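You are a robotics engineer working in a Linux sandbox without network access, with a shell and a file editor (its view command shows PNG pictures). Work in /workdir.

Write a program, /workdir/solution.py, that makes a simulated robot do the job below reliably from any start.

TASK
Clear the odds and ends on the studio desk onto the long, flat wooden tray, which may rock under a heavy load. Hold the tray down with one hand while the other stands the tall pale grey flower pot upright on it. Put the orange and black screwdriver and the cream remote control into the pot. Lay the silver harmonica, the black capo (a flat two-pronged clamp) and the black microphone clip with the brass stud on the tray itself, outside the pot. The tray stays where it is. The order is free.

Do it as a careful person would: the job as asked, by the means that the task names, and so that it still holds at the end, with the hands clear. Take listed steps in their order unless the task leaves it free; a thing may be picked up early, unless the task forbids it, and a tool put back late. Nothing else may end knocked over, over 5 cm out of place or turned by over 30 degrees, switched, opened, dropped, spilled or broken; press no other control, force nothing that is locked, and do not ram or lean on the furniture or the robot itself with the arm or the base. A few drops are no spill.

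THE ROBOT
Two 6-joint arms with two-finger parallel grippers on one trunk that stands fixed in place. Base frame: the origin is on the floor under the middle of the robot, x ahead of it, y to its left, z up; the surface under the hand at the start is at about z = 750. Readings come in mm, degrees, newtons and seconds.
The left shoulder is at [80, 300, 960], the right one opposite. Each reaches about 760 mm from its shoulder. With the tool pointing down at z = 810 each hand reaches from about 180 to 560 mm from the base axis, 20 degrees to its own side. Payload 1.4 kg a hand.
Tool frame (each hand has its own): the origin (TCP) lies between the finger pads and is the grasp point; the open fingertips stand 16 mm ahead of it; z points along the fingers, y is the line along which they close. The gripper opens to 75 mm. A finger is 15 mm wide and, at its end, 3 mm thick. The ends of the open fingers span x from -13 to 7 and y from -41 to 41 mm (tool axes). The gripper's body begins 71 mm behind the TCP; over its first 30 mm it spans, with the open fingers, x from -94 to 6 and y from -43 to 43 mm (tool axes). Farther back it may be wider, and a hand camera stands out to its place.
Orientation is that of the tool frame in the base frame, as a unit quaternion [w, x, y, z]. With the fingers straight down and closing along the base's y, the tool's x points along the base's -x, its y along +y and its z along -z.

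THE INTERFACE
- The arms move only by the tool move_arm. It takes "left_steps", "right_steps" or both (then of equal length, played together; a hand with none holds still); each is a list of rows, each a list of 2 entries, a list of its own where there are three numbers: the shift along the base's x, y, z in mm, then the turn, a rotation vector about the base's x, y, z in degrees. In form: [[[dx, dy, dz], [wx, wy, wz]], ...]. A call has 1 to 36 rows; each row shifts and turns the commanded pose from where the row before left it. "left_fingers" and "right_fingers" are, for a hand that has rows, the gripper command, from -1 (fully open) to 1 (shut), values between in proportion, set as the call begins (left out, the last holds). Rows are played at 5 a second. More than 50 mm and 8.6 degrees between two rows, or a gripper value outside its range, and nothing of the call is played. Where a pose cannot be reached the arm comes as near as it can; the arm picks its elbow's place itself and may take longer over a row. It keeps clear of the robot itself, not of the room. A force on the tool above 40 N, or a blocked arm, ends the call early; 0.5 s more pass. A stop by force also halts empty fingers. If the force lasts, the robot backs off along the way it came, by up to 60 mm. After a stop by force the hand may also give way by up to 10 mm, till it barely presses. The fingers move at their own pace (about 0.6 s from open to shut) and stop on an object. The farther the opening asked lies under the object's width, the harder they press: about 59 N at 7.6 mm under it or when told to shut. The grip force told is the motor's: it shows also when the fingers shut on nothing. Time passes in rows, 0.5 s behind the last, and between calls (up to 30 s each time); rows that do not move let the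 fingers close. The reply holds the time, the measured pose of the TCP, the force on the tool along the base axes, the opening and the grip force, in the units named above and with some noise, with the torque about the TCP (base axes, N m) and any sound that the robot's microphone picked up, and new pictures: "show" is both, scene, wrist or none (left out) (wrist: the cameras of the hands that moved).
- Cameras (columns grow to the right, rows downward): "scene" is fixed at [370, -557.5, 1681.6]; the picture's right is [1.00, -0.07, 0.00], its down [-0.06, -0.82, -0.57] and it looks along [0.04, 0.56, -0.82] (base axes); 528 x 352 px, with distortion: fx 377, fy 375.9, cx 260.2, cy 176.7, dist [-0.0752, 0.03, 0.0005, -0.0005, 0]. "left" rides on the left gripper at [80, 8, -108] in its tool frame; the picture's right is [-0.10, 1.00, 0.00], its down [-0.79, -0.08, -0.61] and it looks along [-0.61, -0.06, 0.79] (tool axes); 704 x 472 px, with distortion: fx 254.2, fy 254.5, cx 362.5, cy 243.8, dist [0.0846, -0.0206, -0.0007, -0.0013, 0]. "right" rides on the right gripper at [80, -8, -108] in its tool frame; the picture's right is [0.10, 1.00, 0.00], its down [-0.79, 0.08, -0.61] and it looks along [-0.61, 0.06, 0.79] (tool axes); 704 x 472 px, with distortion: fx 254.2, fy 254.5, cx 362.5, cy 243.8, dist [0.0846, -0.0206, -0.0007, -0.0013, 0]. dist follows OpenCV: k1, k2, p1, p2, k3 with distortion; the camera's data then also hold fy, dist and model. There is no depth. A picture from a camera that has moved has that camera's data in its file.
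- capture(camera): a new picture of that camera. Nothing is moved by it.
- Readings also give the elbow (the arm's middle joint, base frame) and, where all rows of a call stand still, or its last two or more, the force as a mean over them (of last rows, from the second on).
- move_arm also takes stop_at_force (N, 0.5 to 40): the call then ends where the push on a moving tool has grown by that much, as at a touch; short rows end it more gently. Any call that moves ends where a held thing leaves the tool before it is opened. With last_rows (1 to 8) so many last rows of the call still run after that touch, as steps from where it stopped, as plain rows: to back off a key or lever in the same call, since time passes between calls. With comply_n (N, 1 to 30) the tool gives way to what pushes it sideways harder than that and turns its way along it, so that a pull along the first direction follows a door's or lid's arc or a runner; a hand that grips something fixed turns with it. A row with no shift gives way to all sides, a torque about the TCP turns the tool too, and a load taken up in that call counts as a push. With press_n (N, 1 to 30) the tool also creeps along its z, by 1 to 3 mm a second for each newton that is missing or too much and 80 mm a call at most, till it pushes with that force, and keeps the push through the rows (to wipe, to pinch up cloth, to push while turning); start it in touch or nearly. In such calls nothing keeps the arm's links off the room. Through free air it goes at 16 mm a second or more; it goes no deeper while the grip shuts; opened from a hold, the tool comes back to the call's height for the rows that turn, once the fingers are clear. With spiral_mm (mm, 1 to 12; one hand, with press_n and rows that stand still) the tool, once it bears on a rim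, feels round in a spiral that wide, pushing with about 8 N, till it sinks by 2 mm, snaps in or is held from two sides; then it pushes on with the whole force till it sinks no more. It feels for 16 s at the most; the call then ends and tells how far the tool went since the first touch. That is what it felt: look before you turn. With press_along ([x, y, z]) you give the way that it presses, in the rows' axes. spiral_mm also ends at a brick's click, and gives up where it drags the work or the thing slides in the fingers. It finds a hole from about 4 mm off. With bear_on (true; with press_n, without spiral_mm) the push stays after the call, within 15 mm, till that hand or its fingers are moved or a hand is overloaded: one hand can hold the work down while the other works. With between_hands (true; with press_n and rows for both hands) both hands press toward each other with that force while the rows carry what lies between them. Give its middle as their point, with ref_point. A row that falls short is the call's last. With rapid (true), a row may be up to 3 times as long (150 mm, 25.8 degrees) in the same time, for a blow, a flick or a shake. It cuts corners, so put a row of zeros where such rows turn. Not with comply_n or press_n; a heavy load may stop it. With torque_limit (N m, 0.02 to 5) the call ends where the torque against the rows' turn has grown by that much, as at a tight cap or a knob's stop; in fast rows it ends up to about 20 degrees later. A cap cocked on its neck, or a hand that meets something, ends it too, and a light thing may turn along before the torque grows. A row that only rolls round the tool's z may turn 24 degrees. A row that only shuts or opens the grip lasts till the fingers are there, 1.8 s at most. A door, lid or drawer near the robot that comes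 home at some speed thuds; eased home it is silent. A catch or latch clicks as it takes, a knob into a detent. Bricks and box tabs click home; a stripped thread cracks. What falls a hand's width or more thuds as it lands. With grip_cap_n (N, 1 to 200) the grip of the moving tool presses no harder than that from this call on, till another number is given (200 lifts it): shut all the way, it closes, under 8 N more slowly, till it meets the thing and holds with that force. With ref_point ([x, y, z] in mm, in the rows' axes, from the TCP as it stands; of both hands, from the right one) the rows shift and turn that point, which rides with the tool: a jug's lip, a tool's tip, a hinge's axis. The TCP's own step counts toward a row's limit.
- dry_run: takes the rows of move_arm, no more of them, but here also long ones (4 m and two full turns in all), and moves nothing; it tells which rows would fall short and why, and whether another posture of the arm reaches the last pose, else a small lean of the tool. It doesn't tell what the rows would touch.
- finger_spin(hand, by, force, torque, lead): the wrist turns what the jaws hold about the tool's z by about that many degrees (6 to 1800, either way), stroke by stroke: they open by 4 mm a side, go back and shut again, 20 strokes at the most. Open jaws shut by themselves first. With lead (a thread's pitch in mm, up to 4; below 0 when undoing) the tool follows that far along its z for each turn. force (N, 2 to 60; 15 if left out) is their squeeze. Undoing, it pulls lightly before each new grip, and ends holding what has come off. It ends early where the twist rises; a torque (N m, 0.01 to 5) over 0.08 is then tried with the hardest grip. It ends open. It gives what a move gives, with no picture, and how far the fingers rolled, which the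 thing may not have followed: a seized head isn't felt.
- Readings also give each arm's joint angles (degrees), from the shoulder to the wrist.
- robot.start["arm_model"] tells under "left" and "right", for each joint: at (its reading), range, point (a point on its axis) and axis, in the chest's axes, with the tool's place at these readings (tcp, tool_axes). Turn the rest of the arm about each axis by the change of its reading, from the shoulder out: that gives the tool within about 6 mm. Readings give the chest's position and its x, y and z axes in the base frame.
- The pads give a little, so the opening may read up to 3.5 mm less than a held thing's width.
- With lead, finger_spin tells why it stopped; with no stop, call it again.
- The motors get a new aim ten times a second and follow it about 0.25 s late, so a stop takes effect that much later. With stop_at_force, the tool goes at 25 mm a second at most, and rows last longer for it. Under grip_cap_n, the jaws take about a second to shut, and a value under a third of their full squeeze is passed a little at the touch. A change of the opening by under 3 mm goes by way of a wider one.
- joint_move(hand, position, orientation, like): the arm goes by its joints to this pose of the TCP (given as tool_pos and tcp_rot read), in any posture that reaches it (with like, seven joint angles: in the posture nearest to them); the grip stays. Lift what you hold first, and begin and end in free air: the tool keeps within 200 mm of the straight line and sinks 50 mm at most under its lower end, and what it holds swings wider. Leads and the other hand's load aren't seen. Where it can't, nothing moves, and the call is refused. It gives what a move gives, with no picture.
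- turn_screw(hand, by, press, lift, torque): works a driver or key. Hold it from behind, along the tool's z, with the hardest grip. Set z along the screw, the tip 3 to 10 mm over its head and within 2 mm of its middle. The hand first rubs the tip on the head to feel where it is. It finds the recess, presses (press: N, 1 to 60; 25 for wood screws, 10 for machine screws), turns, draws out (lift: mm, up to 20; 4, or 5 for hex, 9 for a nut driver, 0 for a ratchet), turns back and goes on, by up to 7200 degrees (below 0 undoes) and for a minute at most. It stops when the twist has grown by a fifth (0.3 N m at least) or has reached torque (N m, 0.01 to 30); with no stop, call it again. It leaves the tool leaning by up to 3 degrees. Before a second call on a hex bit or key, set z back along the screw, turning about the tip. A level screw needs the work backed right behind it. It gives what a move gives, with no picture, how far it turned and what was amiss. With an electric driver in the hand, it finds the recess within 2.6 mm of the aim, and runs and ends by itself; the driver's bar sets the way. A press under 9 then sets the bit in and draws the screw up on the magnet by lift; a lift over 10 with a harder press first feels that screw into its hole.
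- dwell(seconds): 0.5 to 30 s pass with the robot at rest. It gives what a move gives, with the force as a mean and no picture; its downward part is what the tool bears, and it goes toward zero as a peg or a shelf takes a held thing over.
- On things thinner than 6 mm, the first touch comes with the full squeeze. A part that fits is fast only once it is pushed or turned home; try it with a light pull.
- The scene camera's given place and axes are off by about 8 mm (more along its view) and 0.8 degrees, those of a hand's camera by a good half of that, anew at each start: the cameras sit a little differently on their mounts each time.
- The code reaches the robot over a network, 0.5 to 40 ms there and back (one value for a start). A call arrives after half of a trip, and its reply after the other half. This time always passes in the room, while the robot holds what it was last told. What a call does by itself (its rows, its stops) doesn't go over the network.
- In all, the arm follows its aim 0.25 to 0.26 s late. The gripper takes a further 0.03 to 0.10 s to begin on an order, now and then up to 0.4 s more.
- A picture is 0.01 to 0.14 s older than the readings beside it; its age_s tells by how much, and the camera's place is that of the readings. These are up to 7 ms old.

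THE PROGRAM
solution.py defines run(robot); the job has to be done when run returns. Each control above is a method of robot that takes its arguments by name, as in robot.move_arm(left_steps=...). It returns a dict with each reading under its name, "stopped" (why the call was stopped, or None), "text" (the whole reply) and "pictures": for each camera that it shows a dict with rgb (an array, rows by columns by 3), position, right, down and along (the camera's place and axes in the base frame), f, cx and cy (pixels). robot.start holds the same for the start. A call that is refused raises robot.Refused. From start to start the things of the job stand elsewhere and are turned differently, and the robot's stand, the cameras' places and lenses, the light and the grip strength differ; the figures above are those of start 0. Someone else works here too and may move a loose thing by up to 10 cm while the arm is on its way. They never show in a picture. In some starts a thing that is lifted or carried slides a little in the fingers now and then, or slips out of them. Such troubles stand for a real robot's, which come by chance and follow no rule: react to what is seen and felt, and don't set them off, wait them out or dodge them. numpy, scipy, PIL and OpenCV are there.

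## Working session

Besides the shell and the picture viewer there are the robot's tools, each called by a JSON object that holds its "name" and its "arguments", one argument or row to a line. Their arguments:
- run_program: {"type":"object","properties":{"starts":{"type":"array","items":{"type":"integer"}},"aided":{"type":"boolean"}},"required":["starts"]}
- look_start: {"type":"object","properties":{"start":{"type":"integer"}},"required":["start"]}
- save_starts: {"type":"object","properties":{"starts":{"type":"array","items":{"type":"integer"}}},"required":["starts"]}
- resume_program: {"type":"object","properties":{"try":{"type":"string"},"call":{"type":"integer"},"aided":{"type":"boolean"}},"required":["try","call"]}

Start 0 reads:
time_s: 0.0
left_tool_pos: [396.3, 303.0, 887.8]
left_tcp_rot: [-0.002, 0.0, 1.0, 0.003]
left_ft_force: [0.1, 0.2, 0.2]
left_wrist_torque: [0.02, 0.0, 0.0]
left_width: 75.2
left_grasp_force: 0.0
left_joint angles: [-0.3, 26.6, 0.0, 92.8, 60.7, 90.4, -0.2]
left_elbow: [196.3, 295.8, 1195.2]
right_tool_pos: [398.2, -297.6, 884.2]
right_tcp_rot: [0.002, -0.004, 1.0, 0.004]
right_ft_force: [-0.5, 0.1, 0.1]
right_wrist_torque: [0.02, -0.03, 0.05]
right_width: 74.9
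right_grasp_force: 0.2
right_joint angles: [0.3, 26.8, 0.0, 93.3, 59.7, 89.6, -0.2]
right_elbow: [198.3, -300.0, 1197.8]
chest position: [0.1, 0.2, 960.1]
chest axes: [[1.0, 0.0, 0.0], [0.0, 1.0, 0.0], [0.0, 0.0, 1.0]]
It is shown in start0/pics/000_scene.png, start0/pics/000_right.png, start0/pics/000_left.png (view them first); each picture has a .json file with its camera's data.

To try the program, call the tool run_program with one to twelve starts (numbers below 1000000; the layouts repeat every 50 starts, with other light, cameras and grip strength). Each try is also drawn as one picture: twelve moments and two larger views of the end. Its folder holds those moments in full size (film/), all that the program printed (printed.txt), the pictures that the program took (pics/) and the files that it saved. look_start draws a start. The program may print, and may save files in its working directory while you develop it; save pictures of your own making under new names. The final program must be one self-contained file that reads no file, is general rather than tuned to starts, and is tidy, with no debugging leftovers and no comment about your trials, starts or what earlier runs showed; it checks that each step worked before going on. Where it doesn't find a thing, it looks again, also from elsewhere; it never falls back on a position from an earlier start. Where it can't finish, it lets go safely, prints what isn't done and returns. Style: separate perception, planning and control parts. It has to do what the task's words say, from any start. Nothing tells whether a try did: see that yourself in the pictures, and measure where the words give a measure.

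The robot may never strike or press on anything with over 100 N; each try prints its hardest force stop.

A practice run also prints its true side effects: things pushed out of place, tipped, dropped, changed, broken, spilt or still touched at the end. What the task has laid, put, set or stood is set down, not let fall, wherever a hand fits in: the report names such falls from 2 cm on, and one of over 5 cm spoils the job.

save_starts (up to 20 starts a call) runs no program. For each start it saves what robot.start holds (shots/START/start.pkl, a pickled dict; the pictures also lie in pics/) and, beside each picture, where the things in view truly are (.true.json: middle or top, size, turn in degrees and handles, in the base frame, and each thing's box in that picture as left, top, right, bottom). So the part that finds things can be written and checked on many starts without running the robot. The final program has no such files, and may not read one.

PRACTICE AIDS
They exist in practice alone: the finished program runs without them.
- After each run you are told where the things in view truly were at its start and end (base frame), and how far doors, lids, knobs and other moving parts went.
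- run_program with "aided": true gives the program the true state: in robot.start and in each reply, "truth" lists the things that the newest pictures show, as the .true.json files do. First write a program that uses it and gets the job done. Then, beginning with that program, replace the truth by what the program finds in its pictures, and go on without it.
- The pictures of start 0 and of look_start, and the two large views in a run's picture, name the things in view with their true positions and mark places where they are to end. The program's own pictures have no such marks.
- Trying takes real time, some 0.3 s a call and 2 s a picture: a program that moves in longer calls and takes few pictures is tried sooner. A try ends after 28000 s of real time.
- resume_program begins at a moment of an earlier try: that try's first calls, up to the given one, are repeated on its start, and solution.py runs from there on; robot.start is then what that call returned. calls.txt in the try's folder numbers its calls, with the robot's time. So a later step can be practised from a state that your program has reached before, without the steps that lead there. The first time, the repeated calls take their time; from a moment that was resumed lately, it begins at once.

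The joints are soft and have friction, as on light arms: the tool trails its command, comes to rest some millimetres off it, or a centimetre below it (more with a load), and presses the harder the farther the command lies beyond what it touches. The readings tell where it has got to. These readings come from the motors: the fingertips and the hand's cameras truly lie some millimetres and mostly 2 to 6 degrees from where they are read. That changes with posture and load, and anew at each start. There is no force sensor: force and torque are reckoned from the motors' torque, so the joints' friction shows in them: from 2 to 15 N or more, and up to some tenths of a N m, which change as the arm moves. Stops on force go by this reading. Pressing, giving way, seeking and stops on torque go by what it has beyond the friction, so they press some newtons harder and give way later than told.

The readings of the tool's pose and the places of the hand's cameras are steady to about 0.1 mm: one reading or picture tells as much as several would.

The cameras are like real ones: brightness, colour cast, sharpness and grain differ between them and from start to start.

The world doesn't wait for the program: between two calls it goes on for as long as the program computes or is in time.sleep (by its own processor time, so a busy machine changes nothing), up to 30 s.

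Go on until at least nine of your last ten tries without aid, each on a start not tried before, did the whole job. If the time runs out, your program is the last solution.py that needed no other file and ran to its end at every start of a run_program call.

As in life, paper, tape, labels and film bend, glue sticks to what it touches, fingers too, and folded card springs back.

```bash
cd /workdir; ls -laR . | head -50; for f in start0/pics/*.json; do echo $f; cat $f; echo; done; nproc; free -g; python3 -c "import cv2, scipy, numpy; print(cv2.__version__, scipy.__version__, numpy.__version__)"; python3 --version; pip list 2>/dev/null
```

```text
.:
total 16
drwxr-xr-x  4 agent agent 4096 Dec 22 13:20 .
drwxr-xr-x 22 root  root  4096 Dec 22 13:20 ..
drwxr-xr-x  2 agent agent 4096 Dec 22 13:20 pics
drwxr-xr-x  3 agent agent 4096 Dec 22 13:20 start0

./pics:
total 8
drwxr-xr-x 2 agent agent 4096 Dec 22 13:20 .
drwxr-xr-x 4 agent agent 4096 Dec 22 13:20 ..

./start0:
total 12
drwxr-xr-x 3 agent agent 4096 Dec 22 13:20 .
drwxr-xr-x 4 agent agent 4096 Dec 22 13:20 ..
drwxr-xr-x 2 agent agent 4096 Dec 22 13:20 pics

./start0/pics:
total 1140
drwxr-xr-x 2 agent agent   4096 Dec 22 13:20 .
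drwxr-xr-x 3 agent agent   4096 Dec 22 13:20 ..
-rw-r--r-- 1 agent agent    275 Jan  1  1970 000_left.json
-rw-r--r-- 1 agent agent 438686 Jan  1  1970 000_left.png
-rw-r--r-- 1 agent agent    275 Jan  1  1970 000_right.json
-rw-r--r-- 1 agent agent 387392 Jan  1  1970 000_right.png
-rw-r--r-- 1 agent agent    274 Jan  1  1970 000_scene.json
-rw-r--r-- 1 agent agent 311455 Jan  1  1970 000_scene.png
start0/pics/000_left.json
{"position": [317.6, 309.9, 996.1], "right": [0.0973, 0.9953, 0.006], "down": [0.7888, -0.0808, 0.6093], "along": [0.6069, -0.0546, -0.7928], "f": 254.2, "cx": 362.5, "cy": 243.8, "fy": 254.5, "dist": [0.0846, -0.0206, -0.0007, -0.0013, 0], "model": "radial", "age_s": 0.121}
start0/pics/000_right.json
{"position": [318.1, -306.3, 992.0], "right": [-0.1062, 0.9944, 0.0051], "down": [0.784, 0.0805, 0.6155], "along": [0.6116, 0.0693, -0.7881], "f": 254.2, "cx": 362.5, "cy": 243.8, "fy": 254.5, "dist": [0.0846, -0.0206, -0.0007, -0.0013, 0], "model": "radial", "age_s": 0.113}
start0/pics/000_scene.json
{"position": [370.0, -557.5, 1681.6], "right": [0.9974, -0.0714, 0.0], "down": [-0.0589, -0.8225, -0.5658], "along": [0.0404, 0.5643, -0.8246], "f": 377.0, "cx": 260.2, "cy": 176.7, "fy": 375.9, "dist": [-0.0752, 0.03, 0.0005, -0.0005, 0], "model": "radial", "age_s": 0.105}
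2
               total        used        free      shared  buff/cache   available
Mem:               3           0           3           0           0           3
Swap:              0           0           0
4.12.0 1.16.1 2.3.5
Python 3.13.15
```

View /workdir/start0/pics/000_scene.png

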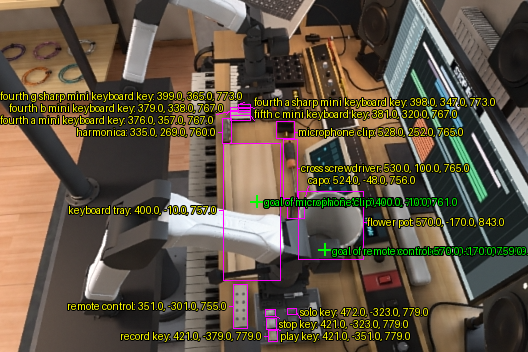

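View /workdir/start0/pics/000_right.png

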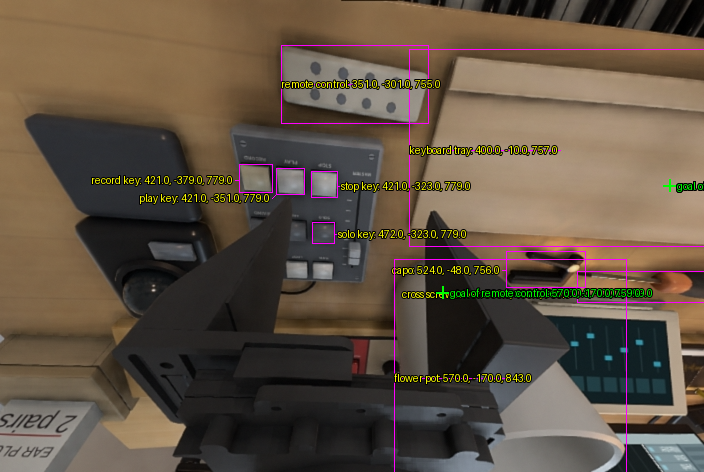

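View /workdir/start0/pics/000_left.png

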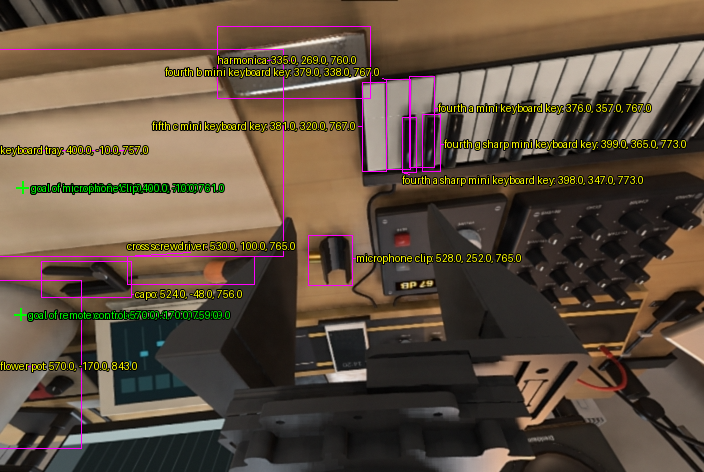

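{"name": "save_starts", "arguments": {
  "starts": [0,1,2,3,4,5,6,7,8,9,10,11,12,13,14,15,16,17,18,19]
}}

```text
shots/0: start.pkl, pics/000_scene.true.json, pics/000_right.true.json, pics/000_left.true.json
shots/1: start.pkl, pics/000_scene.true.json, pics/000_right.true.json, pics/000_left.true.json
shots/2: start.pkl, pics/000_scene.true.json, pics/000_right.true.json, pics/000_left.true.json
shots/3: start.pkl, pics/000_scene.true.json, pics/000_right.true.json, pics/000_left.true.json
shots/4: start.pkl, pics/000_scene.true.json, pics/000_right.true.json, pics/000_left.true.json
shots/5: start.pkl, pics/000_scene.true.json, pics/000_right.true.json, pics/000_left.true.json
shots/6: start.pkl, pics/000_scene.true.json, pics/000_right.true.json, pics/000_left.true.json
shots/7: start.pkl, pics/000_scene.true.json, pics/000_right.true.json, pics/000_left.true.json
shots/8: start.pkl, pics/000_scene.true.json, pics/000_right.true.json, pics/000_left.true.json
shots/9: start.pkl, pics/000_scene.true.json, pics/000_right.true.json, pics/000_left.true.json
shots/10: start.pkl, pics/000_scene.true.json, pics/000_right.true.json, pics/000_left.true.json
shots/11: start.pkl, pics/000_scene.true.json, pics/000_right.true.json, pics/000_left.true.json
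shots/12: start.pkl, pics/000_scene.true.json, pics/000_right.true.json, pics/000_left.true.json
shots/13: start.pkl, pics/000_scene.true.json, pics/000_right.true.json, pics/000_left.true.json
shots/14: start.pkl, pics/000_scene.true.json, pics/000_right.true.json, pics/000_left.true.json
shots/15: start.pkl, pics/000_scene.true.json, pics/000_right.true.json, pics/000_left.true.json
shots/16: start.pkl, pics/000_scene.true.json, pics/000_right.true.json, pics/000_left.true.json
shots/17: start.pkl, pics/000_scene.true.json, pics/000_right.true.json, pics/000_left.true.json
shots/18: start.pkl, pics/000_scene.true.json, pics/000_right.true.json, pics/000_left.true.json
shots/19: start.pkl, pics/000_scene.true.json, pics/000_right.true.json, pics/000_left.true.json
```

```bash
cd /workdir; ls -la shots/0 shots/0/pics; cat shots/0/pics/000_scene.true.json; echo; python3 -c "
import pickle
d=pickle.load(open('shots/0/start.pkl','rb'))
for k,v in d.items():
    if k=='pictures':
        for c,p in v.items(): print(c,{a:(b if a!='rgb' else b.shape) for a,b in p.items()})
    else: print(k,':',v)
"
```

```text
shots/0:
total 2512
drwxr-xr-x  3 agent agent    4096 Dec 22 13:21 .
drwxr-xr-x 22 agent agent    4096 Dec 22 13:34 ..
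drwxr-xr-x  2 agent agent    4096 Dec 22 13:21 pics
-rw-r--r--  1 agent agent 2556263 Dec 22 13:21 start.pkl

shots/0/pics:
total 1124
drwxr-xr-x 2 agent agent   4096 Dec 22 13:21 .
drwxr-xr-x 3 agent agent   4096 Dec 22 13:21 ..
-rw-r--r-- 1 agent agent    275 Jan  1  1970 000_left.json
-rw-r--r-- 1 agent agent 426197 Jan  1  1970 000_left.png
-rw-r--r-- 1 agent agent   3217 Jan  1  1970 000_left.true.json
-rw-r--r-- 1 agent agent    275 Jan  1  1970 000_right.json
-rw-r--r-- 1 agent agent 389954 Jan  1  1970 000_right.png
-rw-r--r-- 1 agent agent   3165 Jan  1  1970 000_right.true.json
-rw-r--r-- 1 agent agent    274 Jan  1  1970 000_scene.json
-rw-r--r-- 1 agent agent 291439 Jan  1  1970 000_scene.png
-rw-r--r-- 1 agent agent   3370 Jan  1  1970 000_scene.true.json
{"time_s": 0.0, "things": [{"name": "capo", "centre": [524.0, -48.0, 756.0], "size": [73.0, 52.0, 12.0], "yaw": -90.0, "tilt": 0, "foot_top_z": [750.0, 762.0], "box": [287, 200, 304, 218]}, {"name": "keyboard tray", "centre": [400.0, -10.0, 757.0], "size": [440.0, 150.0, 14.0], "yaw": -90.0, "tilt": 0, "foot_top_z": [750.0, 764.0], "box": [223, 143, 280, 280]}, {"name": "flower pot", "centre": [570.0, -170.0, 843.0], "size": [148.0, 144.0, 185.0], "yaw": -90.0, "tilt": 0, "foot_top_z": [750.0, 935.0], "box": [298, 191, 363, 259]}, {"name": "cross screwdriver", "centre": [530.0, 100.0, 765.0], "size": [204.0, 34.0, 31.0], "yaw": -90.0, "tilt": 0, "foot_top_z": [750.0, 781.0], "handles": [[530.0, 156.0, 765.0]], "box": [283, 139, 297, 198]}, {"name": "remote control", "centre": [351.0, -301.0, 755.0], "size": [34.0, 110.0, 11.0], "yaw": -3.0, "tilt": 0, "foot_top_z": [750.0, 761.0], "box": [233, 284, 247, 328]}, {"name": "harmonica", "centre": [335.0, 269.0, 760.0], "size": [102.0, 28.0, 21.0], "yaw": -90.0,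 "tilt": 0, "foot_top_z": [750.0, 771.0], "box": [222, 118, 231, 143]}, {"name": "microphone clip", "centre": [528.0, 252.0, 765.0], "size": [52.0, 55.0, 30.0], "yaw": -96.0, "tilt": 0, "foot_top_z": [750.0, 780.0], "box": [276, 121, 294, 138]}, {"name": "stop key", "centre": [421.0, -323.0, 779.0], "handles": [[421.0, -323.0, 781.0]], "moves": "slides", "axis": [0.0, 0.0, -1.0], "now": -0.0, "shut_open": [0.0, 3.0], "box": [265, 309, 275, 316]}, {"name": "play key", "centre": [421.0, -351.0, 779.0], "handles": [[421.0, -351.0, 781.0]], "moves": "slides", "axis": [0.0, 0.0, -1.0], "now": -0.0, "shut_open": [0.0, 3.0], "box": [266, 318, 276, 329]}, {"name": "fifth c mini keyboard key", "centre": [381.0, 320.0, 767.0], "handles": [[362.0, 321.0, 769.0]], "moves": "turns", "axis": [-0.03, -1.0, 0.0], "pivot": [438.0, 318.0, 761.0], "now": -0.0, "shut_open": [0.0, 3.0], "box": [230, 115, 250, 120]}, {"name": "fourth a sharp mini keyboard key", "centre": [398.0, 347.0, 773.0], "handles": [[382.0, 347.0, 778.0]], "moves": "turns", "axis": [-0.03, -1.0, 0.0], "pivot": [439.0, 345.0, 761.0], "now": -0.0, "shut_open": [0.0, 3.0], "box": [238, 107, 250, 112]}, {"name": "fourth b mini keyboard key", "centre": [379.0, 338.0, 767.0], "handles": [[363.0, 339.0, 769.0]], "moves": "turns", "axis": [-0.03, -1.0, 0.0], "pivot": [438.0, 336.0, 761.0], "now": -0.0, "shut_open": [0.0, 3.0], "box": [230, 110, 250, 115]}, {"name": "fourth g sharp mini keyboard key", "centre": [399.0, 365.0, 773.0], "handles": [[383.0, 365.0, 778.0]], "moves": "turns", "axis": [-0.03, -1.0, 0.0], "pivot": [439.0, 363.0, 761.0], "now": -0.0, "shut_open": [0.0, 3.0], "box": [238, 104, 250, 108]}, {"name": "solo key", "centre": [472.0, -323.0, 779.0], "handles": [[472.0, -323.0, 781.0]], "moves": "slides", "axis":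 [0.0, 0.0, -1.0], "now": -0.0, "shut_open": [0.0, 3.0], "box": [287, 308, 296, 314]}, {"name": "fourth a mini keyboard key", "centre": [376.0, 357.0, 767.0], "handles": [[364.0, 357.0, 769.0]], "moves": "turns", "axis": [-0.03, -1.0, 0.0], "pivot": [439.0, 354.0, 761.0], "now": -0.0, "shut_open": [0.0, 3.0], "box": [230, 107, 238, 111]}, {"name": "record key", "centre": [421.0, -379.0, 779.0], "handles": [[421.0, -379.0, 781.0]], "moves": "slides", "axis": [0.0, 0.0, -1.0], "now": -0.0, "shut_open": [0.0, 3.0], "box": [268, 330, 277, 341]}]}
stopped : None
text : time_s: 0.0
left_tool_pos: [396.3, 303.0, 887.8]
left_tcp_rot: [-0.002, 0.0, 1.0, 0.003]
left_ft_force: [0.1, 0.2, 0.2]
left_wrist_torque: [0.02, 0.0, 0.0]
left_width: 75.2
left_grasp_force: 0.0
left_joint angles: [-0.3, 26.6, 0.0, 92.8, 60.7, 90.4, -0.2]
left_elbow: [196.3, 295.8, 1195.2]
right_tool_pos: [398.2, -297.6, 884.2]
right_tcp_rot: [0.002, -0.004, 1.0, 0.004]
right_ft_force: [-0.5, 0.1, 0.1]
right_wrist_torque: [0.02, -0.03, 0.05]
right_width: 74.9
right_grasp_force: 0.2
right_joint angles: [0.3, 26.8, 0.0, 93.3, 59.7, 89.6, -0.2]
right_elbow: [198.3, -300.0, 1197.8]
chest position: [0.1, 0.2, 960.1]
chest axes: [[1.0, 0.0, 0.0], [0.0, 1.0, 0.0], [0.0, 0.0, 1.0]]
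time_s : 0.0
left_tool_pos : [396.3, 303.0, 887.8]
left_tcp_rot : [-0.002, 0.0, 1.0, 0.003]
left_ft_force : [0.1, 0.2, 0.2]
left_wrist_torque : [0.02, 0.0, 0.0]
left_width : 75.2
left_grasp_force : 0.0
left_joint angles : [-0.3, 26.6, 0.0, 92.8, 60.7, 90.4, -0.2]
left_elbow : [196.3, 295.8, 1195.2]
right_tool_pos : [398.2, -297.6, 884.2]
right_tcp_rot : [0.002, -0.004, 1.0, 0.004]
right_ft_force : [-0.5, 0.1, 0.1]
right_wrist_torque : [0.02, -0.03, 0.05]
right_width : 74.9
right_grasp_force : 0.2
right_joint angles : [0.3, 26.8, 0.0, 93.3, 59.7, 89.6, -0.2]
right_elbow : [198.3, -300.0, 1197.8]
chest position : [0.1, 0.2, 960.1]
chest axes : [[1.0, 0.0, 0.0], [0.0, 1.0, 0.0], [0.0, 0.0, 1.0]]
scene {'position': array([ 370. , -557.5, 1681.6]), 'right': array([ 0.9974, -0.0714,  0.    ]), 'down': array([-0.0589, -0.8225, -0.5658]), 'along': array([ 0.0404,  0.5643, -0.8246]), 'f': 377.0, 'cx': 260.2, 'cy': 176.7, 'fy': 375.9, 'dist': array([-0.0752,  0.03  ,  0.0005, -0.0005,  0.    ]), 'model': 'radial', 'age_s': 0.105, 'rgb': (352, 528, 3)}
right {'position': array([ 318.1, -306.3,  992. ]), 'right': array([-0.1062,  0.9944,  0.0051]), 'down': array([0.784 , 0.0805, 0.6155]), 'along': array([ 0.6116,  0.0693, -0.7881]), 'f': 254.2, 'cx': 362.5, 'cy': 243.8, 'fy': 254.5, 'dist': array([ 0.0846, -0.0206, -0.0007, -0.0013,  0.    ]), 'model': 'radial', 'age_s': 0.113, 'rgb': (472, 704, 3)}
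left {'position': array([317.6, 309.9, 996.1]), 'right': array([0.0973, 0.9953, 0.006 ]), 'down': array([ 0.7888, -0.0808,  0.6093]), 'along': array([ 0.6069, -0.0546, -0.7928]), 'f': 254.2, 'cx': 362.5, 'cy': 243.8, 'fy': 254.5, 'dist': array([ 0.0846, -0.0206, -0.0007, -0.0013,  0.    ]), 'model': 'radial', 'age_s': 0.121, 'rgb': (472, 704, 3)}
arm_model : {'left': {'at': [-0.26, 26.58, 0.0, 92.85, 60.73, 90.42, -0.23], 'range': [[-148.0, 173.0], [-88.0, 118.0], [0.0, 0.0], [2.0, 175.0], [-88.0, 88.0], [2.0, 178.0], [-118.0, 118.0]], 'point': [[60.0, 300.0, -40.9], [80.0, 300.1, 0.0], [80.0, 300.1, 0.0], [198.1, 300.6, 236.1], [441.0, 301.7, 168.0], [480.3, 301.9, 93.9], [440.7, 302.0, 58.7]], 'axis': [[0.0, 0.0, -1.0], [-0.0045, 1.0, 0.0], [0.0, 0.0, 0.0], [-0.0045, 1.0, 0.0], [-0.0045, 1.0, 0.0], [1.0, 0.0045, -0.0027], [0.0027, -0.0073, 1.0]], 'slides': [False, False, False, False, False, False, False], 'tcp': [396.3, 302.9, -72.2], 'tool_axes': [[-1.0, -0.0006, 0.0027], [-0.0005, 1.0, 0.0073], [-0.0027, 0.0073, -1.0]]}, 'right': {'at': [0.29, 26.8, 0.0, 93.29, 59.67, 89.63, -0.24], 'range': [[-148.0, 173.0], [-88.0, 118.0], [0.0, 0.0], [2.0, 175.0], [-88.0, 88.0], [2.0, 178.0], [-118.0, 118.0]], 'point': [[60.0, -300.0, -40.9], [80.0, -299.9, 0.0], [80.0, -299.9, 0.0], [199.0, -299.3, 235.6], [441.1, -298.1, 164.7], [480.9, -297.9, 90.9], [441.6, -297.9, 55.5]], 'axis': [[0.0, 0.0, 1.0], [-0.005, 1.0, 0.0], [0.0, 0.0, 0.0], [-0.005, 1.0, 0.0], [-0.005, 1.0, 0.0], [-1.0, -0.005, -0.0043], [0.0043, 0.0065, -1.0]], 'slides': [False, False, False, False, False, False, False], 'tcp': [398.1, -297.4, -75.7], 'tool_axes': [[-1.0, -0.0092, -0.0043], [-0.0092, 0.9999, 0.0065], [0.0043, 0.0065, -1.0]]}}
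```

```bash
cd /workdir; cat > tab.py <<'E'
import json,glob,sys,pickle
names=['keyboard tray','flower pot','cross screwdriver','remote control','harmonica','capo','microphone clip']
ss=sorted(int(p.split('/')[1]) for p in glob.glob('shots/*'))
def truth(s):
    T={}
    for c in ['scene','left','right']:
        for t in json.load(open(f'shots/{s}/pics/000_{c}.true.json'))['things']: T[t['name']]=t
    return T
if __name__=='__main__':
  for n in names:
    print(n)
    for s in ss:
        t=truth(s).get(n)
        print('  ',s,t and (t['centre'],t['size'],t['yaw'],t['tilt'],t['foot_top_z'],t.get('handles')))
  print(set(k for s in ss for k in truth(s)))
  for s in ss:
    d=pickle.load(open(f'shots/{s}/start.pkl','rb'))
    print(s,d['pictures']['scene']['position'],d['pictures']['scene']['along'],d['pictures']['scene']['f'],d['pictures']['left']['f'],d['left_tool_pos'],d['right_tool_pos'],d['chest position'])
E
python3 tab.py
python3 -c "
from PIL import Image
W=Image.new('RGB',(528*4,352*3))
for i in range(12):
    W.paste(Image.open(f'shots/{i}/pics/000_scene.png'),(528*(i%4),352*(i//4)))
W.save('pics/m1.png')
"
```

```text
keyboard tray
   0 ([400.0, -10.0, 757.0], [440.0, 150.0, 14.0], -90.0, 0, [750.0, 764.0], None)
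   1 ([450.0, -60.0, 757.0], [440.0, 150.0, 14.0], -90.0, 0, [750.0, 764.0], None)
   2 ([400.0, 40.0, 757.0], [440.0, 150.0, 14.0], -90.0, 0, [750.0, 764.0], None)
   3 ([450.0, -10.0, 757.0], [440.0, 150.0, 14.0], -90.0, 0, [750.0, 764.0], None)
   4 ([500.0, 40.0, 757.0], [440.0, 150.0, 14.0], -90.0, 0, [750.0, 764.0], None)
   5 ([450.0, -10.0, 757.0], [440.0, 150.0, 14.0], -90.0, 0, [750.0, 764.0], None)
   6 ([450.0, -60.0, 757.0], [440.0, 150.0, 14.0], -90.0, 0, [750.0, 764.0], None)
   7 ([450.0, -60.0, 757.0], [440.0, 150.0, 14.0], -90.0, 0, [750.0, 764.0], None)
   8 ([450.0, -60.0, 757.0], [440.0, 150.0, 14.0], -90.0, 0, [750.0, 764.0], None)
   9 ([400.0, -10.0, 757.0], [440.0, 150.0, 14.0], -90.0, 0, [750.0, 764.0], None)
   10 ([450.0, -10.0, 757.0], [440.0, 150.0, 14.0], -90.0, 0, [750.0, 764.0], None)
   11 ([500.0, -10.0, 757.0], [440.0, 150.0, 14.0], -90.0, 0, [750.0, 764.0], None)
   12 ([500.0, -10.0, 757.0], [440.0, 150.0, 14.0], -90.0, 0, [750.0, 764.0], None)
   13 ([450.0, -60.0, 757.0], [440.0, 150.0, 14.0], -90.0, 0, [750.0, 764.0], None)
   14 ([450.0, -60.0, 757.0], [440.0, 150.0, 14.0], -90.0, 0, [750.0, 764.0], None)
   15 ([450.0, -10.0, 757.0], [440.0, 150.0, 14.0], -90.0, 0, [750.0, 764.0], None)
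   16 ([450.0, -60.0, 757.0], [440.0, 150.0, 14.0], -90.0, 0, [750.0, 764.0], None)
   17 ([400.0, -10.0, 757.0], [440.0, 150.0, 14.0], -90.0, 0, [750.0, 764.0], None)
   18 ([400.0, -10.0, 757.0], [440.0, 150.0, 14.0], -90.0, 0, [750.0, 764.0], None)
   19 ([400.0, -10.0, 757.0], [440.0, 150.0, 14.0], -90.0, 0, [750.0, 764.0], None)
flower pot
   0 ([570.0, -170.0, 843.0], [148.0, 144.0, 185.0], -90.0, 0, [750.0, 935.0], None)
   1 ([620.0, -220.0, 843.0], [148.0, 144.0, 185.0], -90.0, 0, [750.0, 935.0], None)
   2 ([570.0, -120.0, 843.0], [148.0, 144.0, 185.0], -90.0, 0, [750.0, 935.0], None)
   3 ([620.0, -170.0, 843.0], [148.0, 144.0, 185.0], -90.0, 0, [750.0, 935.0], None)
   4 ([670.0, -120.0, 843.0], [148.0, 144.0, 185.0], -90.0, 0, [750.0, 935.0], None)
   5 ([620.0, -170.0, 843.0], [148.0, 144.0, 185.0], -90.0, 0, [750.0, 935.0], None)
   6 ([620.0, -220.0, 843.0], [148.0, 144.0, 185.0], -90.0, 0, [750.0, 935.0], None)
   7 ([619.0, -233.0, 843.0], [148.0, 144.0, 185.0], -88.0, 0, [750.0, 935.0], None)
   8 ([620.0, -220.0, 843.0], [148.0, 144.0, 185.0], -90.0, 0, [750.0, 935.0], None)
   9 ([570.0, -170.0, 843.0], [148.0, 144.0, 185.0], -90.0, 0, [750.0, 935.0], None)
   10 ([620.0, -170.0, 843.0], [148.0, 144.0, 185.0], -90.0, 0, [750.0, 935.0], None)
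   11 ([670.0, -170.0, 843.0], [148.0, 144.0, 185.0], -90.0, 0, [750.0, 935.0], None)
   12 ([670.0, -170.0, 843.0], [148.0, 144.0, 185.0], -90.0, 0, [750.0, 935.0], None)
   13 ([620.0, -220.0, 843.0], [148.0, 144.0, 185.0], -90.0, 0, [750.0, 935.0], None)
   14 ([620.0, -220.0, 843.0], [148.0, 144.0, 185.0], -90.0, 0, [750.0, 935.0], None)
   15 ([620.0, -170.0, 843.0], [148.0, 144.0, 185.0], -90.0, 0, [750.0, 935.0], None)
   16 ([620.0, -220.0, 843.0], [148.0, 144.0, 185.0], -90.0, 0, [750.0, 935.0], None)
   17 ([570.0, -170.0, 843.0], [148.0, 144.0, 185.0], -90.0, 0, [750.0, 935.0], None)
   18 ([570.0, -170.0, 843.0], [148.0, 144.0, 185.0], -90.0, 0, [750.0, 935.0], None)
   19 ([570.0, -170.0, 843.0], [148.0, 144.0, 185.0], -90.0, 0, [750.0, 935.0], None)
cross screwdriver
   0 ([530.0, 100.0, 765.0], [204.0, 34.0, 31.0], -90.0, 0, [750.0, 781.0], [[530.0, 156.0, 765.0]])
   1 ([580.0, 50.0, 765.0], [204.0, 34.0, 31.0], -90.0, 0, [750.0, 781.0], [[580.0, 106.0, 765.0]])
   2 ([530.0, 150.0, 765.0], [204.0, 34.0, 31.0], -90.0, 0, [750.0, 781.0], [[530.0, 206.0, 765.0]])
   3 ([587.0, 115.0, 765.0], [204.0, 34.0, 31.0], 87.0, 0, [750.0, 781.0], [[584.0, 59.0, 765.0]])
   4 ([630.0, 150.0, 765.0], [204.0, 34.0, 31.0], -90.0, 0, [750.0, 781.0], [[630.0, 206.0, 765.0]])
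   5 ([580.0, 100.0, 765.0], [204.0, 34.0, 31.0], -90.0, 0, [750.0, 781.0], [[580.0, 156.0, 765.0]])
   6 ([577.0, 56.0, 765.0], [204.0, 34.0, 31.0], -87.0, 0, [750.0, 781.0], [[574.0, 112.0, 765.0]])
   7 ([580.0, 50.0, 765.0], [204.0, 34.0, 31.0], -90.0, 0, [750.0, 781.0], [[580.0, 106.0, 765.0]])
   8 ([580.0, 50.0, 765.0], [204.0, 34.0, 31.0], -90.0, 0, [750.0, 781.0], [[580.0, 106.0, 765.0]])
   9 ([528.0, 144.0, 765.0], [204.0, 34.0, 31.0], 89.0, 0, [750.0, 781.0], [[527.0, 88.0, 765.0]])
   10 ([580.0, 100.0, 765.0], [204.0, 34.0, 31.0], -90.0, 0, [750.0, 781.0], [[580.0, 156.0, 765.0]])
   11 ([624.0, 106.0, 765.0], [204.0, 34.0, 31.0], -88.0, 0, [750.0, 781.0], [[622.0, 162.0, 765.0]])
   12 ([630.0, 100.0, 765.0], [204.0, 34.0, 31.0], -90.0, 0, [750.0, 781.0], [[630.0, 156.0, 765.0]])
   13 ([574.0, 98.0, 765.0], [204.0, 34.0, 31.0], -88.0, 0, [750.0, 781.0], [[572.0, 154.0, 765.0]])
   14 ([580.0, 50.0, 765.0], [204.0, 34.0, 31.0], -90.0, 0, [750.0, 781.0], [[580.0, 106.0, 765.0]])
   15 ([580.0, 100.0, 765.0], [204.0, 34.0, 31.0], -90.0, 0, [750.0, 781.0], [[580.0, 156.0, 765.0]])
   16 ([580.0, 50.0, 765.0], [204.0, 34.0, 31.0], -90.0, 0, [750.0, 781.0], [[580.0, 106.0, 765.0]])
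   17 ([530.0, 100.0, 765.0], [204.0, 34.0, 31.0], -90.0, 0, [750.0, 781.0], [[530.0, 156.0, 765.0]])
   18 ([530.0, 100.0, 765.0], [204.0, 34.0, 31.0], -90.0, 0, [750.0, 781.0], [[530.0, 156.0, 765.0]])
   19 ([530.0, 100.0, 765.0], [204.0, 34.0, 31.0], -90.0, 0, [750.0, 781.0], [[530.0, 156.0, 765.0]])
remote control
   0 ([351.0, -301.0, 755.0], [34.0, 110.0, 11.0], -3.0, 0, [750.0, 761.0], None)
   1 ([374.0, -350.0, 755.0], [34.0, 110.0, 11.0], 170.0, 0, [750.0, 761.0], None)
   2 ([328.0, -377.0, 755.0], [34.0, 110.0, 11.0], -171.0, 0, [750.0, 761.0], None)
   3 ([387.0, -307.0, 755.0], [34.0, 110.0, 11.0], 3.0, 0, [750.0, 761.0], None)
   4 ([450.0, -255.0, 755.0], [34.0, 110.0, 11.0], 4.0, 0, [750.0, 761.0], None)
   5 ([378.0, -395.0, 755.0], [34.0, 110.0, 11.0], 6.0, 0, [750.0, 761.0], None)
   6 ([386.0, -351.0, 755.0], [34.0, 110.0, 11.0], 164.0, 0, [750.0, 761.0], None)
   7 ([372.0, -380.0, 755.0], [34.0, 110.0, 11.0], 169.0, 0, [750.0, 761.0], None)
   8 ([379.0, -391.0, 755.0], [34.0, 110.0, 11.0], 153.0, 0, [750.0, 761.0], None)
   9 ([335.0, -315.0, 755.0], [34.0, 110.0, 11.0], 0.0, 0, [750.0, 761.0], None)
   10 ([385.0, -315.0, 755.0], [34.0, 110.0, 11.0], 0.0, 0, [750.0, 761.0], None)
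   11 ([448.0, -345.0, 755.0], [34.0, 110.0, 11.0], -174.0, 0, [750.0, 761.0], None)
   12 ([434.0, -413.0, 755.0], [34.0, 110.0, 11.0], 25.0, 0, [750.0, 761.0], None)
   13 ([373.0, -428.0, 755.0], [34.0, 110.0, 11.0], 1.0, 0, [750.0, 761.0], None)
   14 ([380.0, -366.0, 755.0], [34.0, 110.0, 11.0], 27.0, 0, [750.0, 761.0], None)
   15 ([384.0, -356.0, 755.0], [34.0, 110.0, 11.0], -177.0, 0, [750.0, 761.0], None)
   16 ([382.0, -399.0, 755.0], [34.0, 110.0, 11.0], -27.0, 0, [750.0, 761.0], None)
   17 ([335.0, -377.0, 755.0], [34.0, 110.0, 11.0], -22.0, 0, [750.0, 761.0], None)
   18 ([335.0, -315.0, 755.0], [34.0, 110.0, 11.0], 0.0, 0, [750.0, 761.0], None)
   19 ([326.0, -368.0, 755.0], [34.0, 110.0, 11.0], 179.0, 0, [750.0, 761.0], None)
harmonica
   0 ([335.0, 269.0, 760.0], [102.0, 28.0, 21.0], -90.0, 0, [750.0, 771.0], None)
   1 ([389.0, 202.0, 760.0], [102.0, 28.0, 21.0], 162.0, 0, [750.0, 771.0], None)
   2 ([354.0, 311.0, 760.0], [102.0, 28.0, 21.0], -174.0, 0, [750.0, 771.0], None)
   3 ([385.0, 269.0, 760.0], [102.0, 28.0, 21.0], -90.0, 0, [750.0, 771.0], None)
   4 ([448.0, 293.0, 760.0], [102.0, 28.0, 21.0], 178.0, 0, [750.0, 771.0], None)
   5 ([385.0, 269.0, 760.0], [102.0, 28.0, 21.0], -90.0, 0, [750.0, 771.0], None)
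   6 ([385.0, 219.0, 760.0], [102.0, 28.0, 21.0], -90.0, 0, [750.0, 771.0], None)
   7 ([385.0, 219.0, 760.0], [102.0, 28.0, 21.0], -90.0, 0, [750.0, 771.0], None)
   8 ([385.0, 219.0, 760.0], [102.0, 28.0, 21.0], -90.0, 0, [750.0, 771.0], None)
   9 ([335.0, 269.0, 760.0], [102.0, 28.0, 21.0], -90.0, 0, [750.0, 771.0], None)
   10 ([367.0, 341.0, 760.0], [102.0, 28.0, 21.0], -93.0, 0, [750.0, 771.0], None)
   11 ([435.0, 269.0, 760.0], [102.0, 28.0, 21.0], -90.0, 0, [750.0, 771.0], None)
   12 ([435.0, 269.0, 760.0], [102.0, 28.0, 21.0], -90.0, 0, [750.0, 771.0], None)
   13 ([402.0, 204.0, 760.0], [102.0, 28.0, 21.0], 161.0, 0, [750.0, 771.0], None)
   14 ([385.0, 219.0, 760.0], [102.0, 28.0, 21.0], -90.0, 0, [750.0, 771.0], None)
   15 ([385.0, 269.0, 760.0], [102.0, 28.0, 21.0], -90.0, 0, [750.0, 771.0], None)
   16 ([385.0, 219.0, 760.0], [102.0, 28.0, 21.0], -90.0, 0, [750.0, 771.0], None)
   17 ([335.0, 269.0, 760.0], [102.0, 28.0, 21.0], -90.0, 0, [750.0, 771.0], None)
   18 ([377.0, 262.0, 760.0], [102.0, 28.0, 21.0], 16.0, 0, [750.0, 771.0], None)
   19 ([335.0, 269.0, 760.0], [102.0, 28.0, 21.0], -90.0, 0, [750.0, 771.0], None)
capo
   0 ([524.0, -48.0, 756.0], [73.0, 52.0, 12.0], -90.0, 0, [750.0, 762.0], None)
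   1 ([574.0, -98.0, 756.0], [73.0, 52.0, 12.0], -90.0, 0, [750.0, 762.0], None)
   2 ([524.0, 2.0, 756.0], [73.0, 52.0, 12.0], -90.0, 0, [750.0, 762.0], None)
   3 ([574.0, -48.0, 756.0], [73.0, 52.0, 12.0], -90.0, 0, [750.0, 762.0], None)
   4 ([624.0, 2.0, 756.0], [73.0, 52.0, 12.0], -90.0, 0, [750.0, 762.0], None)
   5 ([574.0, -48.0, 756.0], [73.0, 52.0, 12.0], -90.0, 0, [750.0, 762.0], None)
   6 ([574.0, -98.0, 756.0], [73.0, 52.0, 12.0], -90.0, 0, [750.0, 762.0], None)
   7 ([574.0, -98.0, 756.0], [73.0, 52.0, 12.0], -90.0, 0, [750.0, 762.0], None)
   8 ([574.0, -98.0, 756.0], [73.0, 52.0, 12.0], -90.0, 0, [750.0, 762.0], None)
   9 ([524.0, -48.0, 756.0], [73.0, 52.0, 12.0], -90.0, 0, [750.0, 762.0], None)
   10 ([574.0, -48.0, 756.0], [73.0, 52.0, 12.0], -90.0, 0, [750.0, 762.0], None)
   11 ([624.0, -48.0, 756.0], [73.0, 52.0, 12.0], -90.0, 0, [750.0, 762.0], None)
   12 ([624.0, -48.0, 756.0], [73.0, 52.0, 12.0], -90.0, 0, [750.0, 762.0], None)
   13 ([574.0, -98.0, 756.0], [73.0, 52.0, 12.0], -90.0, 0, [750.0, 762.0], None)
   14 ([574.0, -98.0, 756.0], [73.0, 52.0, 12.0], -90.0, 0, [750.0, 762.0], None)
   15 ([574.0, -48.0, 756.0], [73.0, 52.0, 12.0], -90.0, 0, [750.0, 762.0], None)
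   16 ([574.0, -98.0, 756.0], [73.0, 52.0, 12.0], -90.0, 0, [750.0, 762.0], None)
   17 ([524.0, -48.0, 756.0], [73.0, 52.0, 12.0], -90.0, 0, [750.0, 762.0], None)
   18 ([524.0, -48.0, 756.0], [73.0, 52.0, 12.0], -90.0, 0, [750.0, 762.0], None)
   19 ([524.0, -48.0, 756.0], [73.0, 52.0, 12.0], -90.0, 0, [750.0, 762.0], None)
microphone clip
   0 ([528.0, 252.0, 765.0], [52.0, 55.0, 30.0], -96.0, 0, [750.0, 780.0], None)
   1 ([500.0, 202.0, 765.0], [52.0, 55.0, 30.0], -90.0, 0, [750.0, 780.0], None)
   2 ([459.0, 309.0, 765.0], [52.0, 55.0, 30.0], 179.0, 0, [750.0, 780.0], None)
   3 ([500.0, 252.0, 765.0], [52.0, 55.0, 30.0], -90.0, 0, [750.0, 780.0], None)
   4 ([550.0, 302.0, 765.0], [52.0, 55.0, 30.0], -90.0, 0, [750.0, 780.0], None)
   5 ([500.0, 252.0, 765.0], [52.0, 55.0, 30.0], -90.0, 0, [750.0, 780.0], None)
   6 ([500.0, 202.0, 765.0], [52.0, 55.0, 30.0], -90.0, 0, [750.0, 780.0], None)
   7 ([591.0, 209.0, 765.0], [52.0, 55.0, 30.0], -132.0, 0, [750.0, 780.0], None)
   8 ([606.0, 211.0, 765.0], [52.0, 55.0, 30.0], 143.0, 0, [750.0, 780.0], None)
   9 ([450.0, 252.0, 765.0], [52.0, 55.0, 30.0], -90.0, 0, [750.0, 780.0], None)
   10 ([500.0, 252.0, 765.0], [52.0, 55.0, 30.0], -90.0, 0, [750.0, 780.0], None)
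   11 ([550.0, 252.0, 765.0], [52.0, 55.0, 30.0], -90.0, 0, [750.0, 780.0], None)
   12 ([568.0, 263.0, 765.0], [52.0, 55.0, 30.0], 179.0, 0, [750.0, 780.0], None)
   13 ([500.0, 202.0, 765.0], [52.0, 55.0, 30.0], -90.0, 0, [750.0, 780.0], None)
   14 ([500.0, 202.0, 765.0], [52.0, 55.0, 30.0], -90.0, 0, [750.0, 780.0], None)
   15 ([511.0, 256.0, 765.0], [52.0, 55.0, 30.0], 99.0, 0, [750.0, 780.0], None)
   16 ([518.0, 214.0, 765.0], [52.0, 55.0, 30.0], -90.0, 0, [750.0, 780.0], None)
   17 ([393.0, 257.0, 765.0], [52.0, 55.0, 30.0], 82.0, 0, [750.0, 780.0], None)
   18 ([532.0, 250.0, 765.0], [52.0, 55.0, 30.0], -174.0, 0, [750.0, 780.0], None)
   19 ([485.0, 250.0, 765.0], [52.0, 55.0, 30.0], 94.0, 0, [750.0, 780.0], None)
{'fifth c mini keyboard key', 'fourth g mini keyboard key', 'rewind key', 'flower pot', 'solo key', 'arm key', 'play key', 'remote control', 'stop key', 'fourth b mini keyboard key', 'microphone clip', 'transport controller', 'fourth a sharp mini keyboard key', 'harmonica', 'fourth f sharp mini keyboard key', 'fourth f mini keyboard key', 'keyboard tray', 'fourth e mini keyboard key', 'fourth a mini keyboard key', 'cross screwdriver', 'capo', 'record key', 'fourth g sharp mini keyboard key'}
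0 [ 370.  -557.5 1681.6] [ 0.0404  0.5643 -0.8246] 377.0 254.2 [396.3, 303.0, 887.8] [398.2, -297.6, 884.2] [0.1, 0.2, 960.1]
1 [1417.6 -341.3 1697.5] [-0.7787  0.2075 -0.5921] 441.5 254.2 [398.2, 302.6, 885.4] [397.3, -299.8, 884.6] [0.1, 0.1, 960.0]
2 [1061.7 -345.7 1536.9] [-0.7292  0.296  -0.617 ] 441.5 254.2 [398.6, 303.3, 885.8] [398.6, -303.0, 884.5] [0.0, 0.1, 960.2]
3 [1090.3  150.1 1557.2] [-0.7313 -0.1998 -0.6521] 427.9 254.2 [396.6, 298.0, 885.1] [397.4, -300.5, 884.5] [-0.1, -0.0, 960.0]
4 [1077.6  -15.6 1622.3] [-0.6558  0.0644 -0.7522] 440.6 254.2 [397.6, 301.0, 885.6] [398.1, -301.0, 884.4] [0.0, 0.2, 960.2]
5 [1145.9  -75.3 1574.9] [-0.7594  0.0279 -0.65  ] 441.5 254.2 [399.3, 301.1, 884.9] [397.0, -303.3, 884.6] [-0.1, -0.2, 959.9]
6 [1195.1 -212.8 1426.9] [-0.8408  0.1544 -0.5188] 437.3 254.2 [398.6, 297.7, 885.4] [398.8, -298.7, 884.3] [0.1, -0.1, 960.0]
7 [1075.3 -374.8 1554. ] [-0.6621  0.3292 -0.6733] 436.8 254.2 [397.1, 298.2, 884.4] [397.1, -297.5, 884.4] [-0.0, -0.0, 960.0]
8 [ 922.6 -308.2 1723.6] [-0.4504  0.2513 -0.8567] 441.5 254.2 [393.2, 300.4, 892.8] [396.9, -300.8, 884.0] [0.0, -0.2, 960.0]
9 [1003.3   94.1 1615.9] [-0.6939 -0.1261 -0.709 ] 441.5 254.2 [397.9, 303.4, 886.1] [397.5, -299.4, 884.7] [0.1, 0.0, 959.8]
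10 [1051.3 -400.  1530.7] [-0.658   0.3816 -0.6492] 441.5 254.2 [393.4, 299.2, 890.0] [399.7, -297.7, 884.4] [0.0, 0.1, 959.9]
11 [1196.9  -61.7 1537. ] [-0.7793  0.0348 -0.6257] 441.5 254.2 [398.4, 297.8, 885.9] [397.8, -303.2, 884.4] [-0.2, 0.2, 960.0]
12 [1095.5  -33.3 1688.3] [-0.6464 -0.0124 -0.7629] 441.5 254.2 [397.3, 298.5, 886.0] [398.2, -300.4, 884.5] [-0.1, 0.2, 959.9]
13 [1107.1  -41.9 1627.1] [-0.716  -0.0433 -0.6967] 441.5 254.2 [399.0, 299.5, 885.0] [396.8, -297.4, 884.3] [0.0, -0.1, 960.3]
14 [1128.4 -180.7 1550.8] [-0.755   0.1183 -0.645 ] 441.5 254.2 [396.9, 301.5, 884.9] [397.7, -300.9, 884.5] [0.1, -0.0, 960.0]
15 [1200.  -498.6 1874.6] [-0.5888  0.3398 -0.7334] 441.5 254.2 [397.2, 300.2, 884.8] [397.6, -297.8, 884.2] [0.1, 0.1, 960.0]
16 [1025.5 -266.4 1661.5] [-0.6015  0.1939 -0.775 ] 441.5 254.2 [396.8, 299.4, 885.6] [398.1, -301.2, 884.4] [-0.1, -0.0, 960.0]
17 [1035.2 -332.5 1565.6] [-0.6981  0.2662 -0.6647] 441.5 254.2 [399.0, 299.2, 884.6] [394.1, -302.6, 884.6] [-0.3, -0.0, 960.0]
18 [1021.6  -32.4 1598. ] [-0.7076  0.0373 -0.7057] 441.5 254.2 [398.0, 300.8, 885.2] [398.9, -301.1, 884.4] [0.3, 0.2, 960.1]
19 [1016.4 -355.  1569.4] [-0.6656  0.3155 -0.6763] 441.5 254.2 [397.2, 298.6, 884.6] [397.3, -301.0, 884.6] [-0.0, -0.1, 960.0]
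```

View /workdir/pics/m1.png

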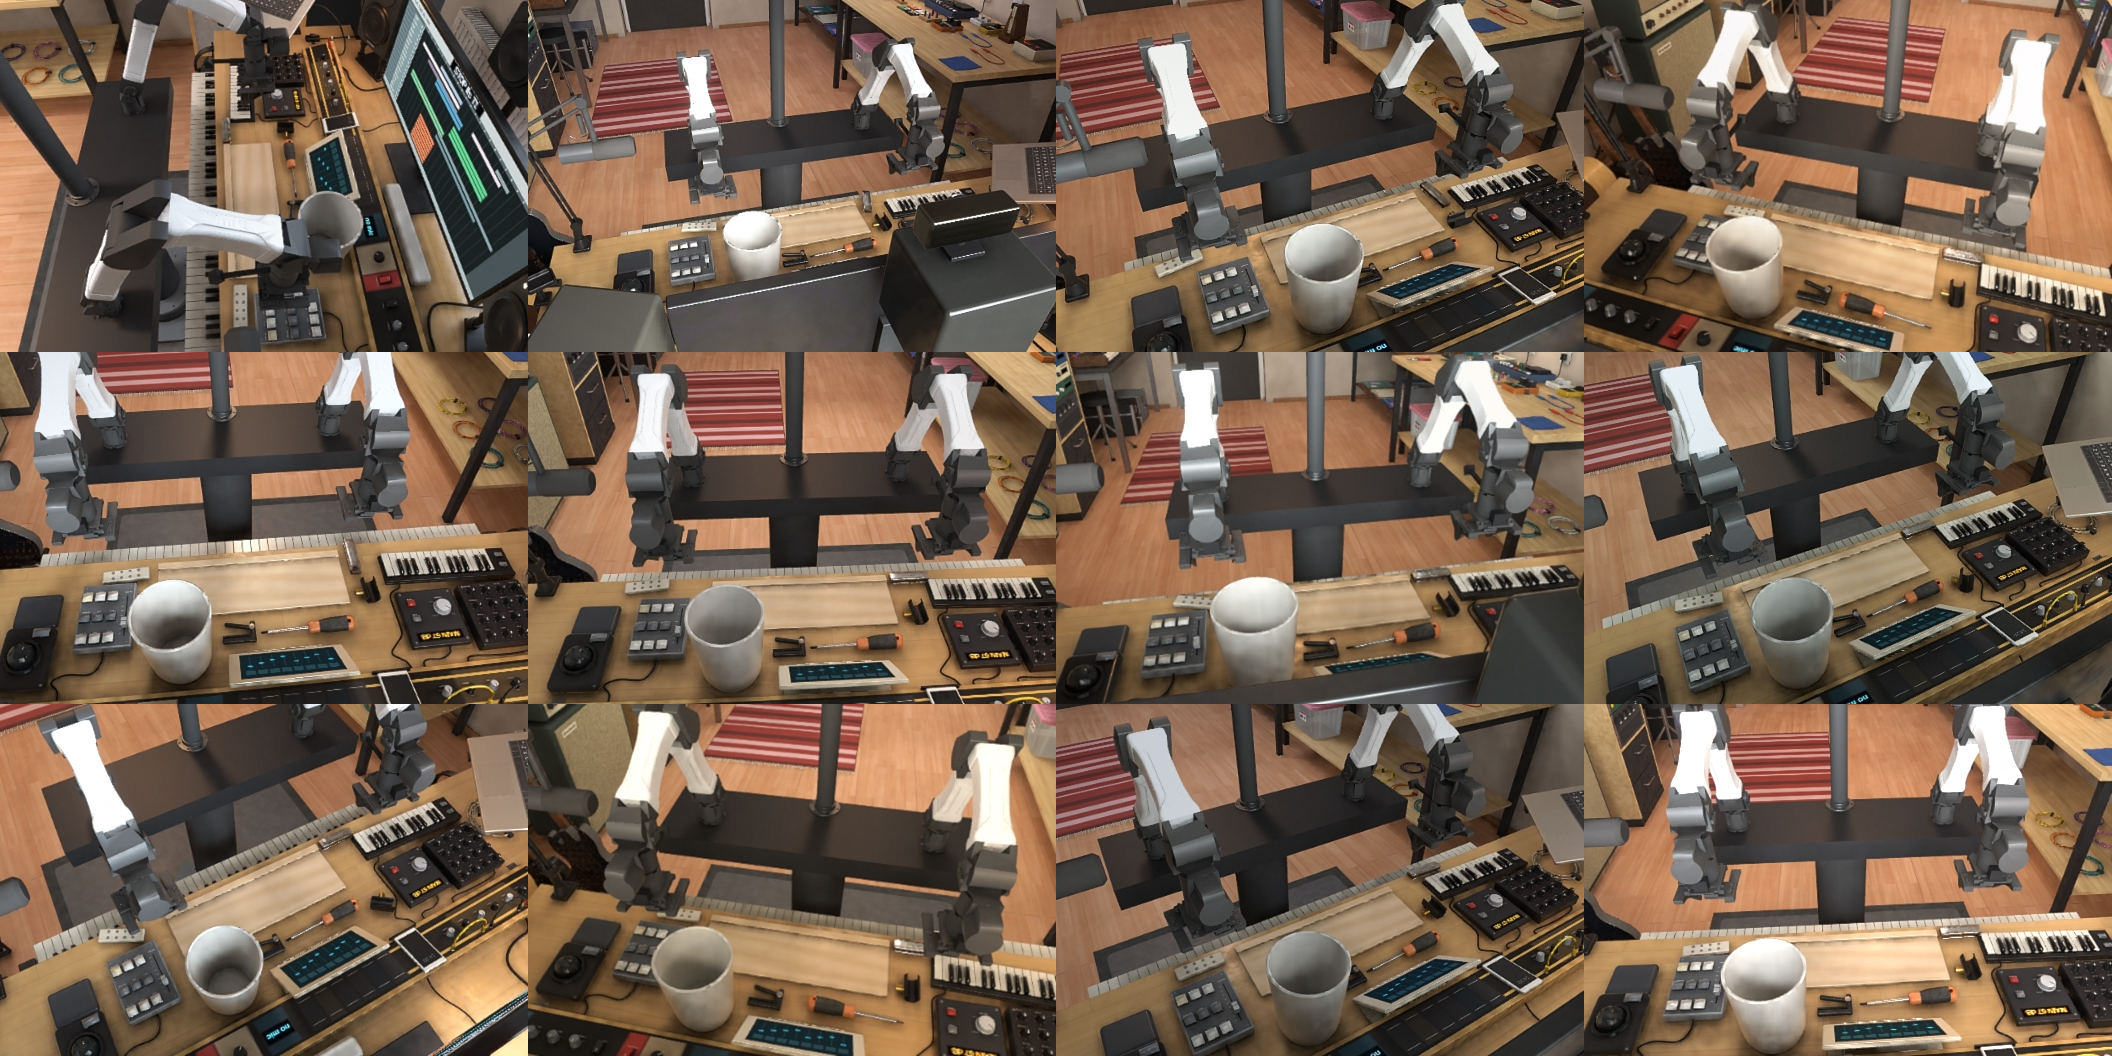

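```bash
cd /workdir; python3 -c "
from PIL import Image
W=Image.new('RGB',(704*2,472*4))
for j,i in enumerate([1,3,4,8]):
    W.paste(Image.open(f'shots/{i}/pics/000_right.png'),(0,472*j))
    W.paste(Image.open(f'shots/{i}/pics/000_left.png'),(704,472*j))
W.save('pics/m2.png')
im=Image.open('shots/4/pics/000_scene.png').crop((60,170,440,352)).resize((380*4,182*4),Image.LANCZOS).save('pics/m3.png')
"
```

```text
(no output)
```

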